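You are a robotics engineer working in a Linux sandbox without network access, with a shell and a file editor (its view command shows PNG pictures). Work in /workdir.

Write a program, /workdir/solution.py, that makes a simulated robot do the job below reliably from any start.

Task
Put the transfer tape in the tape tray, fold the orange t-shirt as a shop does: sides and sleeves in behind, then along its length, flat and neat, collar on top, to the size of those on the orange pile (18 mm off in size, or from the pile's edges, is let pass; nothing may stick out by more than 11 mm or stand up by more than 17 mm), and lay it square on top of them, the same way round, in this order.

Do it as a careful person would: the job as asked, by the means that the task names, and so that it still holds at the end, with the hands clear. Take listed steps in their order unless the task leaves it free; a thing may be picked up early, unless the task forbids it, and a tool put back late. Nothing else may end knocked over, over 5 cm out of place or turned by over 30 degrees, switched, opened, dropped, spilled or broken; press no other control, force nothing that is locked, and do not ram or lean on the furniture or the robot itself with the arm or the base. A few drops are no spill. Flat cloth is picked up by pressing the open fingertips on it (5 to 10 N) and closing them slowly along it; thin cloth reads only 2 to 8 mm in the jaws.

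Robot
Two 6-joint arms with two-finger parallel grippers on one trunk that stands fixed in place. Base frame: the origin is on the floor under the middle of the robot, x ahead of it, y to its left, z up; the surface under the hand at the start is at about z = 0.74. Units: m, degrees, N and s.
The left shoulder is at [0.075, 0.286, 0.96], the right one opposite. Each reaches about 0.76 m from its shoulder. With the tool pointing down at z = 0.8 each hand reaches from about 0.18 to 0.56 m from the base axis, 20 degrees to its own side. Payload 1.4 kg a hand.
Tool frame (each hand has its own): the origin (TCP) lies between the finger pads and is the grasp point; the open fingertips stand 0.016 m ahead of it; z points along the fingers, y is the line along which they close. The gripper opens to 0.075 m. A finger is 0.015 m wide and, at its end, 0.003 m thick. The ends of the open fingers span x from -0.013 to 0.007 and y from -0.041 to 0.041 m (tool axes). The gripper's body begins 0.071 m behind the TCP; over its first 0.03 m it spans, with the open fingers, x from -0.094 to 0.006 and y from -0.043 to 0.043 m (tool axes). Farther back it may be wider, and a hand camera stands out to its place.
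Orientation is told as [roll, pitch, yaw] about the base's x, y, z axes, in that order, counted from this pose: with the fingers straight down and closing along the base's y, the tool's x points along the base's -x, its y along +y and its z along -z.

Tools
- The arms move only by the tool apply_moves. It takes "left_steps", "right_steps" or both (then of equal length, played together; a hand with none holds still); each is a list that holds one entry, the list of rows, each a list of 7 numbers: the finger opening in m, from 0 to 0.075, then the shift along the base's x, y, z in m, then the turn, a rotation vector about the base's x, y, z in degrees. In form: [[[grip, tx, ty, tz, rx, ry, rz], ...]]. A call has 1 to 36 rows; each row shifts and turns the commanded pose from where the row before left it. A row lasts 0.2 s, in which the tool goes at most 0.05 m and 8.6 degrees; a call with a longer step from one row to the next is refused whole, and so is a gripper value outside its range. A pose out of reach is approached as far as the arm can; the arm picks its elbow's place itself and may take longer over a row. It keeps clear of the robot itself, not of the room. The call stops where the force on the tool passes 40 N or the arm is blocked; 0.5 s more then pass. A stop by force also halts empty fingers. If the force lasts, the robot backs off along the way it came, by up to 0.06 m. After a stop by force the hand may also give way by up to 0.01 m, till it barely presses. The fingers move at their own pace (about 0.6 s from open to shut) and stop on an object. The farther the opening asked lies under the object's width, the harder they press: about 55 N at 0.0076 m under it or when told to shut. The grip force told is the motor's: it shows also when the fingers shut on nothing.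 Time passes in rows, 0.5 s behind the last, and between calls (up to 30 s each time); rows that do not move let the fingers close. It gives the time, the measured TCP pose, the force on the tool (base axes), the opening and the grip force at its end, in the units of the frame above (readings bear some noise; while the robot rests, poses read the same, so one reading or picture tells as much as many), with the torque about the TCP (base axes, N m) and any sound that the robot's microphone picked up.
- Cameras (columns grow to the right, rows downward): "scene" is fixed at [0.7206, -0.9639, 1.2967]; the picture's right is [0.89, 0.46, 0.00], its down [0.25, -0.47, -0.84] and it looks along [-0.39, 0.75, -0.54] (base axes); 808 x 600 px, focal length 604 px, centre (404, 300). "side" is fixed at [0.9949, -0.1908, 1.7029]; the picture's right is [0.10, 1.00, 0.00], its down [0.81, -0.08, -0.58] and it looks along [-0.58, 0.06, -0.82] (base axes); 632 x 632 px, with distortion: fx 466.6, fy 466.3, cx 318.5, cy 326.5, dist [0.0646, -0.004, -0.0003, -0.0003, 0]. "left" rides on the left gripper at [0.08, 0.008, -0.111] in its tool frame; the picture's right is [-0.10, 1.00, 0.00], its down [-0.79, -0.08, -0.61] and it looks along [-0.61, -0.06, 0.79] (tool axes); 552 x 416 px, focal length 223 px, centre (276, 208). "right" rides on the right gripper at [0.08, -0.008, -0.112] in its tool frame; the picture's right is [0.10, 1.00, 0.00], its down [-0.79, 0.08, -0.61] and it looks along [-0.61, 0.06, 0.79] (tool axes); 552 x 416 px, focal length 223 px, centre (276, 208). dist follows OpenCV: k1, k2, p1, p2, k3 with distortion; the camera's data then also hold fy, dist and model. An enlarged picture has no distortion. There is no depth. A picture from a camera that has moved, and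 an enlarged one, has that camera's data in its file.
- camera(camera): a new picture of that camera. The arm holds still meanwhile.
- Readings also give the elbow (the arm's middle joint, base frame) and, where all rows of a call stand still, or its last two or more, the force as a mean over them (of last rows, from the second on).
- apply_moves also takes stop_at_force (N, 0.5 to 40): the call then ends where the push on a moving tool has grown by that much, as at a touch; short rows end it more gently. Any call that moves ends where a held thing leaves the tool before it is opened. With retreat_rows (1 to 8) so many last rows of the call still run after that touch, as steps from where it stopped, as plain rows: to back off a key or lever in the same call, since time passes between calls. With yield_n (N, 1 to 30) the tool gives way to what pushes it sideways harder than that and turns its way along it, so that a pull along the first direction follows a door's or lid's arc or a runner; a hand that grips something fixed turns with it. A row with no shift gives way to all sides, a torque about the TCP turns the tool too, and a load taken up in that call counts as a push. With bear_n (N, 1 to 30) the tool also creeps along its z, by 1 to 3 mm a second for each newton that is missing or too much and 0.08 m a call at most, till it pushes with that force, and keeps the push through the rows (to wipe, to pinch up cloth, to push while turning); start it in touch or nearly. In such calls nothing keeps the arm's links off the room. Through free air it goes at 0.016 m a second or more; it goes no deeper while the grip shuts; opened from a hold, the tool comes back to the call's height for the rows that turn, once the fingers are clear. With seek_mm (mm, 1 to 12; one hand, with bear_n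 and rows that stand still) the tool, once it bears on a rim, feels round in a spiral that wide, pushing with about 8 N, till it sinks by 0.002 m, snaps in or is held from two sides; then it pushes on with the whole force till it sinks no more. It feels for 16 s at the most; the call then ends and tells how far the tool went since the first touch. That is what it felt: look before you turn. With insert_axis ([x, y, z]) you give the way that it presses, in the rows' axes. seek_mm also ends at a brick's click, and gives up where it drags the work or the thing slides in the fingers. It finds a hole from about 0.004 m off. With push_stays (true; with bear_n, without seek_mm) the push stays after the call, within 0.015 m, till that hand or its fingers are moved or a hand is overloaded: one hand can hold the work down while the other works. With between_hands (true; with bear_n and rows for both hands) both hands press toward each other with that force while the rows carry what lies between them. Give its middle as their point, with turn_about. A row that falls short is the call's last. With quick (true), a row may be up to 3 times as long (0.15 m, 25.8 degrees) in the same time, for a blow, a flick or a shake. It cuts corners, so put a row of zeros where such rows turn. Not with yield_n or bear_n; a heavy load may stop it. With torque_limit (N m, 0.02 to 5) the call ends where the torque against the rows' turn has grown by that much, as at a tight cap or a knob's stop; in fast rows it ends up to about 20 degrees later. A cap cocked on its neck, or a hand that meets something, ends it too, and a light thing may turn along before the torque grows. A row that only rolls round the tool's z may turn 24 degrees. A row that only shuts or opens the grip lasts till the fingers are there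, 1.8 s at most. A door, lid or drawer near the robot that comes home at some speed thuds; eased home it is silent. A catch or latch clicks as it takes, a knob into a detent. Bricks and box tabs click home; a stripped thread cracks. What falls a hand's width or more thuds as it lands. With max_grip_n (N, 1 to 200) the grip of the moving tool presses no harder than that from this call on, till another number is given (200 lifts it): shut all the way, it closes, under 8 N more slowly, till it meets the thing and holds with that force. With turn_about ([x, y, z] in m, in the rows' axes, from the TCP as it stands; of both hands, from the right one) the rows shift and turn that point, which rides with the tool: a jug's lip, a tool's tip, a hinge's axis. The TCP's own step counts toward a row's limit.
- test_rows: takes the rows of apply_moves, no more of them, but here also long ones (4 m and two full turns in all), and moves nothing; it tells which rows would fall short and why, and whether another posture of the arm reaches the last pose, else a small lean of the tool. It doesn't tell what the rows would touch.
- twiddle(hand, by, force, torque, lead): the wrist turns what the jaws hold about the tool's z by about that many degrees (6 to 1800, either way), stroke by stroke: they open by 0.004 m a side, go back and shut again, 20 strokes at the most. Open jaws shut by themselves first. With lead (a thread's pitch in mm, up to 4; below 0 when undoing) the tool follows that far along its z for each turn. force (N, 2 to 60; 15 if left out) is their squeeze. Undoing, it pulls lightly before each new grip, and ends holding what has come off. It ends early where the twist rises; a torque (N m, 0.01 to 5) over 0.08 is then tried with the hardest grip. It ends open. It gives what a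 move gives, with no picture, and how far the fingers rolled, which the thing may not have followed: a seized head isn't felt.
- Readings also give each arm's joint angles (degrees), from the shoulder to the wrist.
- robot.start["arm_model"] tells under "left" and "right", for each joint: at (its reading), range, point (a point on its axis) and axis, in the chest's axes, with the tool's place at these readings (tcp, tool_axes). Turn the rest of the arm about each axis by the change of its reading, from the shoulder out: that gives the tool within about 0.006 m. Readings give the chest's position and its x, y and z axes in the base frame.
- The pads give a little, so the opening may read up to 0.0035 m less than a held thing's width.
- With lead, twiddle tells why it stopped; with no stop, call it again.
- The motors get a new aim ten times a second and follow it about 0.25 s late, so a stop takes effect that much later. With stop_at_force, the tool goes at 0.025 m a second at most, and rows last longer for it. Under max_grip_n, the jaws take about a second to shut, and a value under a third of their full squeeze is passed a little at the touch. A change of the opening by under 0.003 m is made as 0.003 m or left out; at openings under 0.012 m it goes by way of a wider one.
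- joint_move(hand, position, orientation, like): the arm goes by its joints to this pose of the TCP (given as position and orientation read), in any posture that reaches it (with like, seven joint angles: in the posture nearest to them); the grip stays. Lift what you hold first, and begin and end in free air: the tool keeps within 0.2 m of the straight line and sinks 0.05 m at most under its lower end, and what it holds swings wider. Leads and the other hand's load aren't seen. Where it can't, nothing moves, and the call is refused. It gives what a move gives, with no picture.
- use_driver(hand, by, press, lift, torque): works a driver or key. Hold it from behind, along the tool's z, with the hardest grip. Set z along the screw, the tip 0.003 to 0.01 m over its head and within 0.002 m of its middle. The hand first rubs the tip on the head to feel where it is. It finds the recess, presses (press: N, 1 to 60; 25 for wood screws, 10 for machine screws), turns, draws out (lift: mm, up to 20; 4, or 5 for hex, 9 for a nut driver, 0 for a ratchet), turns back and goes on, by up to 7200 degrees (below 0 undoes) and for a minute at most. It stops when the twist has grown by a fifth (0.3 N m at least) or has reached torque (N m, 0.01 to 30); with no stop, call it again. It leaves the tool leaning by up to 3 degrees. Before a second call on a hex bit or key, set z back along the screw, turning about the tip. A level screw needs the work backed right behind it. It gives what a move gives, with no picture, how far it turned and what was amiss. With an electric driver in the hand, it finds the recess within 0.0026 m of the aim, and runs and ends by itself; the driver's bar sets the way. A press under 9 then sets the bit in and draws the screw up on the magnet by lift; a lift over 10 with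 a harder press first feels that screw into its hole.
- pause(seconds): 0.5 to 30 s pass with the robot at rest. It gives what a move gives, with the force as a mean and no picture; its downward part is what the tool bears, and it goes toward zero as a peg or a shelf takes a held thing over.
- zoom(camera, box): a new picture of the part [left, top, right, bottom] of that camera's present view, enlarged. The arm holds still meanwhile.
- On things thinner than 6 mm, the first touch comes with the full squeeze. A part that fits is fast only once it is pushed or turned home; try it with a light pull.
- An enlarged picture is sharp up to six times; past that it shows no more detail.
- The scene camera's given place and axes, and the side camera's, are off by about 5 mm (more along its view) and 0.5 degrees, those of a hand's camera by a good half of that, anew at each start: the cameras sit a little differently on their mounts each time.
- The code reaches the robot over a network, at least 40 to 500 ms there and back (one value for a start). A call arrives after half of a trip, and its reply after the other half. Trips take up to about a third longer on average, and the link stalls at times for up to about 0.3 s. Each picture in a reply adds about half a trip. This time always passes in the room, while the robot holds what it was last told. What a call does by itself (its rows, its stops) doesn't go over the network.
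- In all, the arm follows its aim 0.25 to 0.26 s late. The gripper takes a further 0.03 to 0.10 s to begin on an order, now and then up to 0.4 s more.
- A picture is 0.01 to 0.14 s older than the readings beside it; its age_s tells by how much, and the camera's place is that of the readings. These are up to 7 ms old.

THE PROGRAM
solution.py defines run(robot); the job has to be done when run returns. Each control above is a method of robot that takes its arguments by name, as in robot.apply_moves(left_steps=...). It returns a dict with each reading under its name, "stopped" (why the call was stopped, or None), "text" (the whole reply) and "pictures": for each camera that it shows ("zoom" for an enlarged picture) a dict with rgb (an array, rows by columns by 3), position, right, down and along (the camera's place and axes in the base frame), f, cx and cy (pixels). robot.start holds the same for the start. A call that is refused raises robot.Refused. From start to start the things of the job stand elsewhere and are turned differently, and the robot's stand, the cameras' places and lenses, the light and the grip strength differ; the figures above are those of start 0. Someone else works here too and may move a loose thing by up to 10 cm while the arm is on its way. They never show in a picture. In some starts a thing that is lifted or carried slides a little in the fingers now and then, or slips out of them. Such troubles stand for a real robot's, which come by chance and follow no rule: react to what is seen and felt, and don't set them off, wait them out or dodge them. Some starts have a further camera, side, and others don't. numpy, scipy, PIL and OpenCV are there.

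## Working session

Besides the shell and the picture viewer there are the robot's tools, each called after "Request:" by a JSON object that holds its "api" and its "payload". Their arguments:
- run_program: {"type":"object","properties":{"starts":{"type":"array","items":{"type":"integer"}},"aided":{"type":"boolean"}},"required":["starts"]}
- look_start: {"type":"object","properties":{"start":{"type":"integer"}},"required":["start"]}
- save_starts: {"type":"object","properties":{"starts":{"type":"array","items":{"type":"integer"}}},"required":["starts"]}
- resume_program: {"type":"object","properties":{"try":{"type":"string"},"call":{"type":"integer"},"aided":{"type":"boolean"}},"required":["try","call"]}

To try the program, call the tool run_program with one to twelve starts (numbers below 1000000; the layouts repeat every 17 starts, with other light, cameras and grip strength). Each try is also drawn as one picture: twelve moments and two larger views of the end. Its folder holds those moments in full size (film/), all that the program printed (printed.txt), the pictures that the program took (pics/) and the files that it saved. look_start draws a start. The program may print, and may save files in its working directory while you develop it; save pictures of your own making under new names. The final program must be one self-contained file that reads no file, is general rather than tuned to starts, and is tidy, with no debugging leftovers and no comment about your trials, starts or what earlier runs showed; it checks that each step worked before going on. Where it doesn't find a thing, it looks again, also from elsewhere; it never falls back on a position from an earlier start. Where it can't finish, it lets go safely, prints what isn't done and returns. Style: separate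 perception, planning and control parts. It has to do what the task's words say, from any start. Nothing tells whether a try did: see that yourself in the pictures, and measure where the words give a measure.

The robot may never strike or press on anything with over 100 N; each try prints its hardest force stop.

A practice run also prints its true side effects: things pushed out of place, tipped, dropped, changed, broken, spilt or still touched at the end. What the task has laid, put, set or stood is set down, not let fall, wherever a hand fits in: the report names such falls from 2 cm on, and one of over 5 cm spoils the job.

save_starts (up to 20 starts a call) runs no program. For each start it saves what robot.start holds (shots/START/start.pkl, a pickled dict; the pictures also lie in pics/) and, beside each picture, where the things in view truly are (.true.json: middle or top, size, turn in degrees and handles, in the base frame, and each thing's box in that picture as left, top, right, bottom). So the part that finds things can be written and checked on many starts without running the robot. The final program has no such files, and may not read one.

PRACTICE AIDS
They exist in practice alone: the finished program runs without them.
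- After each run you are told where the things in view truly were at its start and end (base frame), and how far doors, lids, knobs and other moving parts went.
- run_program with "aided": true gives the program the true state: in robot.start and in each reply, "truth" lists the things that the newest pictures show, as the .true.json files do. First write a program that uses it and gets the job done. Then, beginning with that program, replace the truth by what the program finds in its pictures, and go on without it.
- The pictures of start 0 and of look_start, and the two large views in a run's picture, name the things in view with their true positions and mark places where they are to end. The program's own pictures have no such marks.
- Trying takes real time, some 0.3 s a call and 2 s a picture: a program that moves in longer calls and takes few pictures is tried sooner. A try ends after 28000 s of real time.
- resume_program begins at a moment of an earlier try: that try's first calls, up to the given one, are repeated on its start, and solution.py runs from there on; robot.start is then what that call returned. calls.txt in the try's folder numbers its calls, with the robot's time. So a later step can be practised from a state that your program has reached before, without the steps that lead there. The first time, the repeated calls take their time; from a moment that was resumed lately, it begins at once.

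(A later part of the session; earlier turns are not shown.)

```bash
cd /workdir; cat src/c_see.py
```

```text
# ---------------------------------------------------------------- perception

CELL = 0.004
MAP_CORNER = np.array([0.08, -0.84])
MAP_SHAPE = (172, 400)
MAP_POINTS = MAP_CORNER + CELL * np.indices(MAP_SHAPE).transpose(1, 2, 0)
FINGER_END = np.array([0.0075, 0.0015, 0.016])

Outline = namedtuple('Outline', 'points normals')
Line = namedtuple('Line', 'point normal')


def sample(image, pixels, outside=0.):
    pixels = pixels.astype(np.float32) - 0.5
    return cv2.remap(image, pixels[..., 0], pixels[..., 1], cv2.INTER_LINEAR,
                     borderMode=cv2.BORDER_CONSTANT, borderValue=outside)


def blobs(mask, least):
    contours = cv2.findContours(mask.astype(np.uint8), cv2.RETR_EXTERNAL, cv2.CHAIN_APPROX_NONE)[0]
    return [contour[:, 0] for contour in contours if cv2.contourArea(contour) >= least]


def opened(mask, size):
    return cv2.morphologyEx(mask.astype(np.uint8), cv2.MORPH_OPEN, np.ones((size, size))) > 0


class View:
    """One picture of a hand camera, sorted by colour, with the pose that the hand read."""

    def __init__(self, picture, arm, reading, gap):
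        self.arm, self.reading, self.gap = arm, reading, gap
        self.chain = arm.chain(reading)
        self.focal, self.centre = picture['f'], np.array([picture['cx'], picture['cy']])
        self.given_place = np.array(picture['position'], float)
        self.given_axes = Rotation.from_matrix(
            np.c_[picture['right'], picture['down'], picture['along']]).as_matrix()
        smooth = cv2.GaussianBlur(picture['rgb'].astype(np.float32), (0, 0), 0.7)
        self.red, self.green, self.blue = (np.ascontiguousarray(smooth[..., i]) for i in range(3))
        self.redness = (self.red - self.green) / (self.red + self.green + 8)
        yellowness = (self.green - self.blue) / (self.green + self.blue + 8)
        white = np.percentile(self.red, 90)
        self.orange = opened((self.redness > 0.22) & (self.red > 0.28 * white), 3)
        self.pale = (np.abs(self.redness) < 0.13) & (np.abs(yellowness) < 0.2) & (self.green > 0.42 * white)
        self.dark = smooth.max(-1) < 0.36 * white
        self.azure = (self.blue - self.red) / (self.blue + self.red + 20) > 0.13
        self.edge, self.edge_normals = self.cloth_edge()

    def mounted(self, errors):
        """The camera's place and axes on the hand as it was read."""
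        return self.given_place + self.given_axes @ errors[12:15] / 1000, self.given_axes @ turn(errors[15:18])

    def camera(self, errors=None):
        errors = self.arm.errors if errors is None else errors
        place, axes = self.mounted(errors)
        rotation, shift = displacement(self.chain, errors)
        return rotation @ place + shift, rotation @ axes

    def ground(self, pixels, z, errors=None):
        """Where the pixels' rays come down to the height z."""
        place, axes = self.camera(errors)
        rays = np.c_[(pixels - self.centre) / self.focal, np.ones(len(pixels))] @ axes.T
        return place + rays * ((z - place[2]) / np.minimum(rays[:, 2], -0.05))[:, None]

    def pixels(self, points, camera=None):
        place, axes = camera or self.camera()
        seen = (points - place) @ axes
        return np.where(seen[..., 2:] > 0.02,
                        self.centre + self.focal * seen[..., :2] / np.maximum(seen[..., 2:], 0.02), -99.)

    def shows(self, image, points):
        """What a mask or channel of the picture holds at a grid of points."""
        return sample(image.astype(np.float32), self.pixels(points))

    def cloth_edge(self):
        """Subpixel points where orange cloth borders on something pale, with outward normals."""
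        pixels = np.vstack(blobs(self.orange, 200) + [np.full((1, 2), -9)])[::2, None] + 0.5
        soft = cv2.GaussianBlur(self.orange.astype(np.float32), (0, 0), 2)
        slopes = [sample(cv2.Sobel(soft, cv2.CV_32F, *order), pixels) for order in ((1, 0), (0, 1))]
        normals = -unit(np.dstack(slopes))
        probes = pixels + np.linspace(-3, 4, 15)[:, None] * normals
        redness, green = sample(self.redness, probes, np.nan), sample(self.green, probes)
        step = redness[:, 0] - redness[:, -1]
        good = (step > 0.15) & (green[:, -1] > 1.15 * green[:, 0]) & np.isfinite(redness).all(1)
        share = np.clip((redness[good] - redness[good, -1:]) / step[good, None], 0, 1).mean(1)
        return pixels[good, 0] + (7.5 * share - 3)[:, None] * normals[good, 0], normals[good, 0]

    def outline(self, z, errors=None):
        """The cloth's edge at the height z, and the distance that one pixel across it spans."""
        points = self.ground(self.edge, z, errors)
        tangents = self.ground(self.edge + self.edge_normals[:, ::-1] * [1, -1], z, errors) - points
        outward = self.ground(self.edge + self.edge_normals, z, errors) - points
        normals = unit(np.cross(tangents, UP))
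        spans = dot(normals, outward)
        return Outline(points, normals * np.sign(spans)[:, None]), np.abs(spans)


def finger_end_pixels(view, errors):
    ends = (FINGER_END + [0, view.gap / 2, 0]) * [[1, -1, 1], [1, 1, 1]] - FINGERTIP
    return view.pixels(view.reading[0] + ends @ view.reading[1].T, view.mounted(errors))


def find_finger_ends(views):
    """Where one hand's fingertips show: they alone are dark in all of its pictures."""
    brightest = np.max([view.red for view in views], 0)
    steps = np.arange(-18, 18, 0.25)
    ends = []
    for expected in finger_end_pixels(views[0], USUAL_ERRORS):
        window = sample(brightest, expected + np.dstack(np.meshgrid(steps, steps)))
        labels = cv2.connectedComponents(opened(window < np.percentile(window, [3, 80]).mean(), 5).astype(np.uint8))[1]
        rows, columns = np.nonzero(labels == labels[-1, window[-1].argmin()])
        ends.append(expected + [steps[columns[rows < rows.min() + 8]].mean(), steps[rows.min()]])
    return np.array(ends)


def calibrate(views, shirt):
    """Fits both arms' errors and the flat shirt's place to the pictures; gives the place and misfit."""
    size = len(ERROR_SPREAD)
    arms = {hand: views[hand][0].arm for hand in HANDS}
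    ends = {hand: find_finger_ends(views[hand]) for hand in HANDS}
    homes = {hand: arm.base + [0.29, 0, -0.12] for hand, arm in arms.items()}
    home_chains = {hand: arm.chain((homes[hand], tool(0))) for hand, arm in arms.items()}

    def unpack(x):
        errors = {hand: USUAL_ERRORS + x[i * size:(i + 1) * size] * ERROR_SPREAD for i, hand in enumerate(HANDS)}
        return errors, Frame(shirt.at(*x[-3:-1] / 100), shirt.heading + x[-1])

    def matches(x, reach):
        errors, frame = unpack(x)
        for hand in HANDS:
            for view in views[hand]:
                outline, spans = view.outline(CLOTH, errors[hand])
                local = frame.local(outline.points)
                distances, normals = nearest_side(local, SHIRT)
                good = (np.abs(distances) < reach) & (dot(normals @ frame.axes, outline.normals) > 0.85)
                good &= spans < 0.006
                if good.sum() > 10:
                    yield (hand, view, view.edge[good], normals[good],
                           dot(local, normals)[good] - distances[good], spans[good])

    def misfits(x, pairs):
        errors, frame = unpack(x)
        return [(dot(frame.local(view.ground(edge, CLOTH, errors[hand])), normals) - offsets) / spans
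                for hand, view, edge, normals, offsets, spans in pairs]

    def costs(x, pairs, scale):
        errors, edges = unpack(x)[0], np.concatenate(misfits(x, pairs))
        parts = [np.sign(edges) * scale * np.sqrt(np.log1p((edges / scale) ** 2)) / 4, x[:-3]]
        for hand in HANDS:
            rotation, shift = displacement(home_chains[hand], errors[hand])
            parts.append((rotation @ homes[hand] + shift - homes[hand]) / 0.002)
            parts.append((finger_end_pixels(views[hand][0], errors[hand]) - ends[hand]).ravel() / 0.7)
        return np.concatenate(parts)

    x = np.zeros(2 * size + 3)
    for reach in (0.08, 0.05, 0.03, 0.018, 0.01, 0.007, 0.007):
        pairs = list(matches(x, reach))
        if any(sum(pair[0] == hand for pair in pairs) < 4 for hand in HANDS):
            raise Trouble('too little of the flat shirt is in view')
        x = least_squares(costs, x, args=(pairs, 250 * reach), method='lm', x_scale=1., ftol=1e-3, max_nfev=400).x
    errors, frame = unpack(x)
    for hand in HANDS:
        arms[hand].errors = errors[hand]
    return frame, [np.sqrt(np.mean(misfit ** 2)) for misfit in misfits(x, pairs)]


def map_at(z):
    return np.dstack([MAP_POINTS, np.full(MAP_SHAPE, z)])


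def cloth_map(views, z, pile=None):
    """The table's map with 1 where cloth shows, -1 where the table does and 0 where neither."""
    votes = 0
    for view in views:
        near = length(MAP_POINTS - view.camera()[0][:2]) < 1.8 * (view.camera()[0][2] - z)
        votes = votes + near * (view.shows(view.orange, map_at(z)) - view.shows(view.pale, map_at(z)))
    if pile:
        votes[outside(map_at(z), pile) < 0.015] = 0
    return np.clip(votes, -1, 1).astype(np.float32)


def match_shape(votes, shape, headings):
    """Where a polygon fits the cloth's map best: its frame, and the share of it that agrees."""
    middle = (shape.min(0) + shape.max(0)) / 2
    half = int(length(shape - middle).max() / CELL) + 8
    padded = np.pad(votes, half)
    best = (-np.inf, None)
    for heading in headings:
        corners = Frame([0, 0], heading).world(shape - middle)[:, 1::-1] / CELL + half
        inside = cv2.fillPoly(np.zeros((2 * half + 1,) * 2, np.float32), [np.round(8 * corners).astype(np.int32)],
                              1, shift=3)
        stencil = 2 * inside - cv2.dilate(inside, np.ones((13, 13)))
        scores = cv2.matchTemplate(padded, stencil, cv2.TM_CCORR) / np.abs(stencil).sum()
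        if scores.max() > best[0]:
            centre = Frame(MAP_POINTS[np.unravel_index(scores.argmax(), scores.shape)], heading)
            best = (scores.max(), Frame(centre.at(*-middle), heading))
    return best[::-1]


def outline_of(views, z, pile=None):
    """The cloth's edge from all views, without the coarsely seen parts and the pile's edge."""
    points, normals = [], []
    for view in views:
        outline, spans = view.outline(z)
        good = spans < 0.0035
        if pile:
            good &= (outside(view.ground(view.edge, (TABLE + pile.top) / 2), pile) > 0.025) | (
                dot(unit(outline.points - pile.frame.origin), outline.normals) < 0)
        points.append(outline.points[good])
        normals.append(outline.normals[good])
    return Outline(np.vstack(points), np.vstack(normals))


def fit_side(outline, frame, start, end, reach=0.03):
    """The straight piece of the outline near a counterclockwise side, both in the frame's terms."""
    start, end = np.asarray(start, float), np.asarray(end, float)
    along, middle, half = unit(end - start), (start + end) / 2, length(end - start) / 2
    normal = along[::-1] * [1, -1]
    local = frame.local(outline.points) - middle
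    s, offsets = local @ along, local @ normal
    near = (np.abs(s) < half) & (np.abs(offsets) < reach) & (outline.normals @ frame.axes.T @ normal > 0.8)
    if near.sum() < 8 or np.ptp(s[near]) < 0.6 * half:
        raise Trouble('an edge of the cloth is not where it should be')
    s, offsets = s[near], offsets[near]
    slope, offset = least_squares(lambda x: x[0] * s + x[1] - offsets, [0, np.median(offsets)],
                                  loss='cauchy', f_scale=0.002).x
    return Line(middle + offset * normal, unit(normal - slope * along))


def crossing(first, second):
    return np.linalg.solve([first.normal, second.normal],
                           [first.normal @ first.point, second.normal @ second.point])


def fit_shape(outline, frame, shape):
    """Refines a polygon's frame so that it lies on the outline."""
    for reach in (0.03, 0.02, 0.012, 0.012):
        local = frame.local(outline.points)
        distances, normals = nearest_side(local, shape)
        good = (np.abs(distances) < reach) & (dot(normals @ frame.axes, outline.normals) > 0.85)
        if good.sum() < 30:
            raise Trouble('too little of the cloth is in view')
        slopes = np.c_[normals, dot(normals, local[:, ::-1] * [-1, 1])][good]
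        u, v, angle = np.linalg.lstsq(slopes, distances[good], rcond=None)[0]
        frame = Frame(frame.at(u, v), frame.heading + np.degrees(angle))
    return frame


def find_tape(views):
    """The middle of the blue roll, from the view that shows it largest."""
    found = []
    for view in views:
        for blob in blobs(cv2.dilate(opened(view.azure, 2).astype(np.uint8), np.ones((3, 3))), 60):
            if (blob.min(0) < 2).any() or (blob.max(0) > 2 * view.centre - 3).any():
                continue
            hull = view.ground(cv2.convexHull(blob)[:, 0] + 0.5, TABLE + ROLL_HEIGHT / 2)
            centre, sides, _ = cv2.minAreaRect(hull[:, :2].astype(np.float32))
            if 0.1 < centre[0] < 0.75 and abs(centre[1]) < 0.8 and min(sides) > 0.02 and 0.045 < max(sides) < 0.085:
                found.append((cv2.contourArea(blob), at_height(centre, TABLE)))
    return max(found, key=lambda item: item[0])[1] if found else None


def find_tray(views):
    """The dark tray that stands free on the table."""
    found = []
    for view in views:
        dark, pale = (view.shows(mask, map_at(TABLE + TRAY_HEIGHT / 2)) > 0.5 for mask in (view.dark, view.pale))
        for blob in blobs(opened(dark, 3), 0.007 / CELL ** 2):
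            hull = cv2.convexHull(blob)
            inside = cv2.fillPoly(np.zeros(MAP_SHAPE, np.uint8), [hull], 1)
            ring = cv2.dilate(inside, np.ones((15, 15))) > cv2.dilate(inside, np.ones((7, 7)))
            corners = MAP_CORNER + CELL * cv2.boxPoints(cv2.minAreaRect(hull))[:, ::-1]
            short, long = sorted([corners[1] - corners[0], corners[2] - corners[1]], key=length)
            filled = cv2.contourArea(blob) * CELL ** 2 / (length(short) * length(long))
            if pale[ring].mean() > 0.6 and filled > 0.8 and 0.1 < length(short) < 0.14 and 0.115 < length(long) < 0.16:
                found.append((length(corners.mean(0) - view.camera()[0][:2]),
                              Box(Frame(corners.mean(0), heading_of(long)), length(long), length(short),
                                  TABLE + TRAY_HEIGHT)))
    return min(found, key=lambda item: item[0])[1] if found else None


def tray_is_under(view, tray):
    """Whether no table shows within the tray's rim, in a picture taken over it."""
    edge = tray.frame.world(rim(rectangle(-1, 1, -1, 1) * [tray.length / 2 - 0.016, tray.width / 2 - 0.016]))
    return view.shows(view.pale, edge[None] + TRAY_HEIGHT / 2 * UP).mean() < 0.15


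def find_other_cloth(views, shirt):
    """The middle of the largest orange thing beside the flat shirt."""
    votes = cloth_map(views, TABLE + 0.03)
    votes[nearest_side(shirt.local(map_at(CLOTH).reshape(-1, 3)), SHIRT)[0].reshape(MAP_SHAPE) < 0.035] = 0
    found = blobs(opened(votes > 0.5, 5), 0.012 / CELL ** 2)
    if found:
        return at_height(MAP_CORNER + CELL * np.array(cv2.minAreaRect(max(found, key=cv2.contourArea))[0])[::-1], TABLE)
    return None


def find_hub(views, near, heights):
    """The dark hub of the printed gear, at the height where the views agree on it best."""
    sightings = []
    for view in views:
        islands = []
        contours, nesting = cv2.findContours(view.pale.astype(np.uint8), cv2.RETR_CCOMP, cv2.CHAIN_APPROX_NONE)
        for contour, links in zip(contours, nesting[0]):
            if links[3] >= 0 and cv2.contourArea(contour) > 40:
                centre, sides, _ = cv2.minAreaRect(view.ground(contour[:, 0] + 0.5, np.mean(heights))[:, :2].astype(np.float32))
                pixel = view.pixels(at_height(centre, np.mean(heights))[None])
                if 0.02 < min(sides) and max(sides) < 0.05 and sample(view.red, pixel[None]) < 0.6 * np.median(view.red[view.orange]):
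                    islands.append((length(centre - near[:2]), pixel))
        if islands and min(islands)[0] < 0.12:
            sightings.append((view, min(islands)[1]))
    if len(sightings) < min(2, len(heights)):
        return None
    places = np.array([[view.ground(pixel, z)[0] for view, pixel in sightings] for z in heights])
    return places[places.std(1).sum(1).argmin()].mean(0)


def silhouette(views, inner, z):
    """The convex outline of the cloth round a point, as all views leave it at the height z."""
    steps = np.arange(-0.24, 0.24, 0.001)
    grid = at_height(inner, z) + np.dstack([*np.meshgrid(steps, steps), np.zeros((len(steps),) * 2)])
    orange = np.max([view.shows(view.orange, grid) for view in views], 0) > 0.5
    pale = np.max([view.shows(view.pale, grid) for view in views], 0) > 0.5
    found = blobs(opened(orange & ~pale, 9), 15000)
    if not found:
        return None
    hull = min(map(cv2.convexHull, found), key=lambda hull: length(hull[:, 0].mean(0) - len(steps) / 2))[:, 0]
    return grid[hull[:, 1], hull[:, 0]]


def box_round(hull, hub):
    """The box round a folded shirt, heading to its collar, which lies on the far side from the print."""
    centre, _, angle = cv2.minAreaRect(hull[:, :2].astype(np.float32))
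    heading = min(angle + np.arange(4) * 90, key=lambda h: abs(wrap(h - heading_of(centre - hub[:2]))))
    for _ in range(3):
        frame = Frame(centre, wrap(heading))
        edge = rim(frame.local(hull), 40)
        steps = np.linspace(-0.08, 0.08, 9)
        middles = [np.mean([np.interp(u, *side[side[:, 0].argsort()].T) for side in
                            (edge[(edge[:, 1] * sign > 0.07)] for sign in (1, -1))]) for u in steps]
        heading += np.degrees(np.polyfit(steps, middles, 1)[0])
    low, high = frame.local(hull).min(0), frame.local(hull).max(0)
    return Box(Frame(frame.at(*(low + high) / 2), frame.heading), *(high - low), hub[2])


def find_pile(views, near):
    """The top shirt of the pile."""
    hub = find_hub(views, near, TABLE + np.arange(0.015, 0.08, 0.001))
    hull = None if hub is None else silhouette(views, hub, hub[2] - 0.003)
    pile = None if hull is None else box_round(hull, hub)
    return pile if pile and 0.18 < pile.width < 0.26 and 0.19 < pile.length < 0.28 else None
```

```bash
cd /workdir; cat src/d_plan.py src/e_ctl.py
```

```text
# ---------------------------------------------------------------- planning

MOUNTING_PLATE = (np.array([0, 0, 0.885]), np.array([0.155, 0.45, 0.035]))
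FAR_EDGE = 0.735
LINE_OF_SIGHT = unit(np.array([-0.3, 0, 1]))
HANDOVER = np.array([0.42, 0, CLOTH])
CARRY_HEIGHT = 0.04
SHIRT_MIDDLE = 0.23


def raised(pose, height):
    return pose[0] + height * UP, pose[1]


def step_of(paths, index):
    return {hand: path[index] for hand, path in paths.items()}


def frames_between(start, pivot, place, heading, count=10):
    """The frames of cloth that is turned about a point of its axis while this moves to a place."""
    return [Frame(Frame(start.at(pivot) + share * (2 - share) * (place - start.at(pivot)), angle).at(-pivot), angle)
            for share in np.linspace(0, 1, count) for angle in [start.heading + share * wrap(heading - start.heading)]]


class Planner:
    """Finds poses and paths within the arms' range and clear of the robot, the pile and the tray."""

    def __init__(self, arms):
        self.arms = arms
        self.pile = self.tray = None

    def boxes(self):
        return [box for box in (self.pile, self.tray) if box]

    def faults(self, tips, axes):
        """For each step of a path, how far it leaves the arms' range or comes too near to something."""
        found, balls = [], {}
        for hand in tips:
            beyond, balls[hand] = self.arms[hand].posture(tips[hand], axes[hand])
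            x, z = balls[hand][..., 0], balls[hand][..., 2]
            plate = length(np.maximum(np.abs(balls[hand] - MOUNTING_PLATE[0]) - MOUNTING_PLATE[1], 0))
            column = length(np.maximum(np.abs(balls[hand] - self.arms[hand].base) - 0.04 * UP, 0))
            room = np.min([z - TABLE] + [np.hypot(np.maximum(outside(balls[hand], box), 0), np.maximum(z - box.top, 0))
                                         for box in self.boxes()], 0)
            found += [beyond, 500 * (BALL_RADII + 0.014 - plate), 500 * (BALL_RADII + 0.07 - column)[:, :10],
                      500 * (BALL_RADII + 0.008 - room)[:, 1:], 500 * (BALL_RADII + x - FAR_EDGE)]
        if len(tips) == 2:
            gaps = length(balls['left'][:, :, None] - balls['right'][:, None]) - BALL_RADII[:, None] - BALL_RADII
            found.append(500 * (0.02 - gaps.min(2)))
        return np.maximum(np.hstack(found), 0)

    def worst_faults(self, hand, tips, axes):
        return self.faults({hand: tips}, {hand: axes}).max(1)

    def eased(self, paths, level=(), fixed=()):
        """Leans and turns the tools as little as it takes to make the fingertips' paths possible.

        At the steps in `level` both fingertips of a hand stay equally high; those in `fixed` stay as they are.
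        """
        hands = list(paths)
        count = len(paths[hands[0]])
        tips = {hand: np.array([tip for tip, _ in paths[hand]]) for hand in hands}
        wanted = {hand: np.array([axes for _, axes in paths[hand]]) for hand in hands}
        levelled, free = np.zeros((count, 1)), np.ones((count, 1))
        levelled[list(level)], free[list(fixed)] = 40, 0

        def turned(changes):
            return {hand: turn(change * FLAT) @ turn(change * UP) @ wanted[hand]
                    for hand, change in zip(hands, np.hsplit(changes * free, len(hands)))}

        def costs(x):
            changes = x.reshape(count, -1)
            axes = turned(changes)
            return np.hstack([levelled * np.array([axes[hand][:, 2, 1] for hand in hands]).T,
                              changes * np.tile([1, 1, 2.5], len(hands)) / 30,
                              np.diff(changes * free, axis=0, prepend=(changes * free)[:1]) / 15,
                              self.faults(tips, axes)]).ravel()

        x = np.zeros(count * 3 * len(hands))
        if self.faults(tips, wanted).max() > 0:
            block = np.ones((len(costs(x)) // count, 3 * len(hands)))
            x = least_squares(costs, x, jac_sparsity=kron(diags([1., 1.], [0, -1], (count, count)), block),
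                              x_scale=10., ftol=1e-4, max_nfev=150).x
        axes = turned(x.reshape(count, -1))
        self.last = (self.faults(tips, axes).max(), np.abs(x.reshape(count, -1)).max(0).round())  # DEV
        return {hand: list(zip(tips[hand], axes[hand])) for hand in hands}

    def swing(self, starts, goals, clearance, count=7):
        """Ways through free air round the arms' bases, at least at the given height between their ends."""
        def polar(base, tip, axes):
            azimuth = heading_of(tip - base)
            lean = unit(np.cross(axes[:, 2], UP)) * np.degrees(np.arccos(np.clip(-axes[2, 2], -1, 1)))
            twist = wrap(heading_of(-(turn(-lean) @ axes)[:, 0]) - azimuth)
            return np.r_[length((tip - base) * FLAT), azimuth, max(tip[2], clearance), twist, lean]

        paths = {}
        for hand, goal in goals.items():
            base, paths[hand] = self.arms[hand].base, [starts[hand]]
            for reach, azimuth, z, twist, *lean in np.linspace(polar(base, *starts[hand]), polar(base, *goal), count):
                tip = base + reach * toward(azimuth)
                z = max([z] + [box.top + 0.016 for box in self.boxes() if outside(tip, box) < 0.06])
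                paths[hand].append((at_height(tip, z), turn(lean) @ tool(azimuth + twist)))
            paths[hand].append(goal)
        return {hand: path[1:] for hand, path in self.eased(paths, fixed=[0, -1]).items()}

    def rest_pose(self, hand):
        return at_height(self.arms[hand].base + [0.28, 0.06 * SIDE[hand], 0], 0.9), tool(-50 * SIDE[hand])

    def view_pose(self, hand, target, distance, twist=0., slant=(0., 0.), divide=None, floor=0.83):
        """A pose from which the camera sees the target, on the hand's own side of y = divide.

        The twist of the tool and the slant of the look (outward, inward to the other arm) are wishes,
        counted from the arm's line and mirrored for the right hand.
        """
        arm, side = self.arms[hand], SIDE[hand]
        azimuth = heading_of(target - arm.base)
        out, left = toward(azimuth), toward(azimuth + 90)
        twists, outward, leftward, scales = np.array(list(product(
            range(-105, 106, 15), range(-21, 57, 7), range(-30, 31, 10), (1, 0.85, 0.7)))).T
        axes = turn(leftward[:, None] * out - outward[:, None] * left) @ turn(twists[:, None] * UP) @ tool(azimuth)
        sight = axes @ LINE_OF_SIGHT
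        tips = target - distance * scales[:, None] * sight - axes @ CAMERA
        wished = turn(-side * slant[1] * out - slant[0] * left) @ -UP
        cost = (np.abs(twists - side * twist) / 60 + 4 * length(sight - wished) + 4 * (1 - scales)
                + 5 * self.worst_faults(hand, tips, axes) + 500 * np.maximum(floor - tips[:, 2], 0))
        if divide is not None:
            over = side * (divide - arm.posture(tips, axes)[1][..., 1]) + BALL_RADII + 0.015
            cost += 500 * np.maximum(over.max(1), 0)
        return tips[cost.argmin()], axes[cost.argmin()]

    def roll_grips(self, hand, places):
        """Poses that hold the roll at the places, all with the least lean that reaches them, or None."""
        twists, options = np.arange(-100, 101, 10), []
        for lean in range(0, 57, 4):
            poses, total = [], lean / 20
            for place in places:
                yaws = heading_of(place - self.arms[hand].base) + twists
                axes = np.array([tool(yaw, lean, yaw) for yaw in yaws])
                tips = place + (0.006 + lean / 20000) * UP + 0.008 * axes[..., 2] * FLAT
                fingers = tips + np.array([-0.045, 0.045])[:, None, None] * axes[..., 1]
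                cost = np.abs(twists) / 90 + 500 * np.maximum(0.012 - outside(fingers, self.pile).min(0), 0)
                cost += sum(5 * self.worst_faults(hand, tips + rise * UP, axes) for rise in (0, CARRY_HEIGHT))
                poses.append((tips[cost.argmin()], axes[cost.argmin()]))
                total += cost.min()
            options.append((total, poses))
        total, poses = min(options, key=lambda option: option[0])
        return poses if total < 12 else None

    def crowding(self, frames, outline):
        """How much cloth that passes through the frames would rub on the pile or the tray, or leave the table."""
        points = np.array([frame.world(rim(outline)) for frame in frames])
        room = np.min([outside(points, box) for box in self.boxes()] + [FAR_EDGE - points[..., 0]], 0).min(1)
        return (np.maximum(0.03 - room, 0) ** 2).sum() / 0.01 ** 2

    def slide(self, frames, contacts):
        """Paths of fingertips that bear on the cloth at (u, v, yaw) while it passes through the frames."""
        return self.eased({hand: [(frame.at(u, v), tool(frame.heading + yaw)) for frame in frames]
                           for hand, (u, v, yaw) in contacts.items()}, level=range(len(frames)))

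    def spin(self, shirt):
        """Turns the flat shirt to lie across the robot's front, collar to the right."""
        options = [frames_between(shirt, SHIRT_MIDDLE, np.array([0.4, y, CLOTH]), 96)
                   for y in np.arange(-0.14, 0.15, 0.01)]
        frames = min(options, key=lambda frames: self.crowding(frames + 3 * frames[-1:], SHIRT)
                     + 20 * abs(frames[-1].at(SHIRT_MIDDLE)[1]))
        return self.slide(frames, {'left': (0.36, 0.125, -35), 'right': (0.075, -0.15, -65)}), frames[-1]

    def flip(self, shirt, fold):
        """Lifts the shirt by the line of its far fold and lays it face down, that fold next to the robot."""
        laid = Frame([0.205 + fold, shirt.at(SHIRT_MIDDLE)[1] - SHIRT_MIDDLE], 90)
        paths = {}
        for hand, u in (('left', 0.45), ('right', 0.06)):
            start, end = shirt.at(u, -fold - 0.013), laid.at(u + 0.004 * SIDE[hand], fold)
            top = np.array([0.62, end[1], CLOTH + 0.385])
            tips = [start + share * (top - start) * [share, share, 1] for share in (0, 0.08, 0.3, 0.55, 0.8, 1)]
            tips += [end + 0.01 * UP + share * (top - end - 0.01 * UP) for share in (0.85, 0.65, 0.45, 0.27, 0.12, 0)]
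            yaws = np.interp(range(12), [0, 5], [shirt.heading - 90, 0]) - 90 * SIDE[hand]
            leans = np.interp(range(12), [7, 11], [0, 20])
            paths[hand] = [(tip, tool(yaw, lean, 180)) for tip, yaw, lean in zip(tips, yaws, leans)]
        return self.eased(paths, level=[0]), laid

    def fold_over(self, fold, grips, width):
        """Arches from the points gripped over a line that lies `width` beyond the fold (a frame along it)."""
        paths = {}
        for hand, start in grips.items():
            radius = -fold.local(start)[1] - width - 0.0075
            paths[hand] = [(start + radius * (1 - np.cos(angle)) * fold.across
                            + (0.55 * radius * np.sin(angle) + 0.018 * min(1, angle)) * UP,
                            tool(fold.heading - 90 - 90 * SIDE[hand]))
                           for angle in np.radians([0, 25, 60, 90, 120, 150, 180])]
        return self.eased(paths, level=[0])


# ---------------------------------------------------------------- control

ROW_TIME = 0.2
WIDE_OPEN = 0.075
DOWNWARD = [0, 0, -1]
FREE_HEIGHT = TABLE + 0.1


class Hands:
    """Moves both hands in true poses, and takes their pictures."""

    def __init__(self, robot):
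        self.robot, self.reply = robot, robot.start
        chest, axes = np.array(robot.start['chest position']), np.array(robot.start['chest axes'])
        self.arms = {}
        for hand in HANDS:
            joints = np.array(robot.start['arm_model'][hand]['point']) @ axes + chest
            self.arms[hand] = Arm(at_height(joints[0], joints[1][2]))
        self.planner = Planner(self.arms)
        self.opening = dict.fromkeys(HANDS, WIDE_OPEN)

    def reading(self, hand):
        axes = Rotation.from_euler('xyz', self.reply[hand + '_orientation'], degrees=True).as_matrix() @ tool(0)
        return np.array(self.reply[hand + '_position']) + axes @ FINGERTIP, axes

    def pose(self, hand):
        return self.arms[hand].true_pose(self.reading(hand))

    def gap(self, hand):
        return self.reply[hand + '_finger_gap']

    def look(self, hands):
        """A picture of each hand's camera, once the arms have come to rest."""
        for _ in range(4):
            before = [self.reading(hand)[0] for hand in hands]
            self.reply = self.robot.pause(seconds=0.5)
            if length(np.array([self.reading(hand)[0] for hand in hands]) - before).max() < 0.001:
                break
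        return [View(self.picture(hand), self.arms[hand], self.reading(hand), self.gap(hand)) for hand in hands]

    def picture(self, hand):
        return self.robot.camera(camera=hand)['pictures'][hand]

    def send(self, rows, **options):
        for first in range(0, max(map(len, rows.values())), 36):
            steps = {hand + '_steps': [np.array(part[first:first + 36], float).tolist()] for hand, part in rows.items()}
            self.reply = self.robot.apply_moves(**steps, **options)
            if self.reply['stopped']:
                break
        self.opening.update({hand: part[-1][0] for hand, part in rows.items()})

    def grip(self, hands, *openings, **options):
        self.send({hand: [[opening] + [0] * 6 for opening in openings] for hand in hands}, **options)

    def follow(self, paths, speed, opening=None, since=None, **options):
        """Goes through the poses, from where the hands are or by the steps from the poses in `since`."""
        aims = {hand: [self.arms[hand].reading_for(since[hand]) if since else self.reading(hand)]
                + [self.arms[hand].reading_for(pose) for pose in path] for hand, path in paths.items()}
        places = {hand: np.array([tip - axes @ FINGERTIP for tip, axes in aim]) for hand, aim in aims.items()}
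        turns = {hand: Rotation.from_matrix([axes for _, axes in aim]) for hand, aim in aims.items()}
        times = np.max([np.maximum(length(np.diff(places[hand], axis=0)) / speed,
                                   np.degrees((turns[hand][1:] * turns[hand][:-1].inv()).magnitude()) / 42)
                        for hand in paths], 0)
        clock = np.r_[0, np.cumsum(times + 1e-6)]
        ticks = np.linspace(0, clock[-1], int(np.ceil(clock[-1] / ROW_TIME)) + 1)
        rows = {}
        for hand in paths:
            shifts = np.diff([np.interp(ticks, clock, line) for line in places[hand].T]).T
            tools = Slerp(clock, turns[hand])(ticks)
            rows[hand] = np.c_[np.full(len(shifts), self.opening[hand] if opening is None else opening),
                               shifts, (tools[1:] * tools[:-1].inv()).as_rotvec(degrees=True)]
        self.send(rows, **options)

    def off(self, goals):
        return max(length(self.pose(hand)[0] - goal[0]) for hand, goal in goals.items())

    def settle(self, goals, tolerance=0.002):
        """Makes up for what the soft joints fall short of a pose."""
        for _ in range(3):
            if self.off(goals) < tolerance:
                return
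            self.follow({hand: [goal] for hand, goal in goals.items()}, 0.08)
        if self.off(goals) > 0.015:
            raise Trouble('a hand does not get to its place')

    def swing(self, goals, opening=None, clearance=FREE_HEIGHT, speed=0.24):
        self.follow(self.planner.swing({hand: self.pose(hand) for hand in goals}, goals, clearance), speed, opening)
        return self.off(goals) < 0.035

    def rest(self, hands):
        for hand in hands:
            if self.off({hand: self.planner.rest_pose(hand)}) > 0.035:
                self.swing({hand: self.planner.rest_pose(hand)})

    def travel(self, goals, opening, clearance=FREE_HEIGHT):
        """Goes through free air; where that is held up, one hand after the other, by way of their rests."""
        if not self.swing(goals, opening, clearance):
            log('   travel held up', self.off(goals))  # DEV
            self.rest(HANDS)
            if not all([self.swing({hand: goal}, opening, clearance) for hand, goal in goals.items()]):
                raise Trouble('a hand does not get to its place')

    def hover(self, poses, opening, height=0.03):
        self.travel({hand: raised(pose, height) for hand, pose in poses.items()}, opening)

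    def press(self, poses, force):
        """Sets the open fingertips down at the poses and bears on them."""
        self.settle({hand: raised(pose, 0.01) for hand, pose in poses.items()})
        log('   over', *[(1000 * (self.pose(h)[0] - p[0])).round(1) for h, p in poses.items()])  # DEV
        self.send({hand: [[self.opening[hand]] + [0] * 6] * 6 for hand in poses}, bear_n=force, insert_axis=DOWNWARD)
        log('   bear', *[(1000 * (self.pose(h)[0] - p[0])).round(1) for h, p in poses.items()])  # DEV

    def slide(self, paths):
        """Takes the cloth along under the open fingertips."""
        self.press(step_of(paths, 0), 4)
        self.follow(step_of(paths, slice(1, None)), 0.09, since=step_of(paths, 0), bear_n=4, insert_axis=DOWNWARD)
        log('   slid', *[(1000 * (self.pose(h)[0] - p[-1][0])).round(1) for h, p in paths.items()])  # DEV
        self.withdraw(paths)

    def pinch(self, poses):
        """Pinches up cloth and lifts it a little; tells which hands hold some."""
        self.press(poses, 8)
        openings = [*np.arange(max(self.opening[hand] for hand in poses) - 0.01, 0.0115, -0.01), 0]
        self.send({hand: [[opening, 0, 0, -1e-4, 0, 0, 0] for opening in openings] for hand in poses})
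        log('   shut', *[(1000 * (self.pose(h)[0] - p[0])).round(1) for h, p in poses.items()], [self.gap(h) for h in poses])  # DEV
        self.follow({hand: [raised(self.pose(hand), 0.02)] for hand in poses}, 0.1)
        log('   lift', *[(1000 * (self.pose(h)[0] - p[0])).round(1) for h, p in poses.items()], [self.gap(h) for h in poses])  # DEV
        return [hand for hand in poses if self.holds_cloth(hand)]

    def holds_cloth(self, hand):
        return self.gap(hand) > 0.0015

    def holds_roll(self, hand):
        return 0.03 < self.gap(hand) < 0.06

    def withdraw(self, hands, distance=0.045):
        poses = {hand: self.pose(hand) for hand in hands}
        self.follow({hand: [(tip + distance * unit(UP - 2 * axes[:, 2]), axes)] for hand, (tip, axes) in poses.items()}, 0.12)

    def release(self, hands, opening=0.022, **options):
        self.grip(hands, opening, **options)
        self.withdraw(hands)
```

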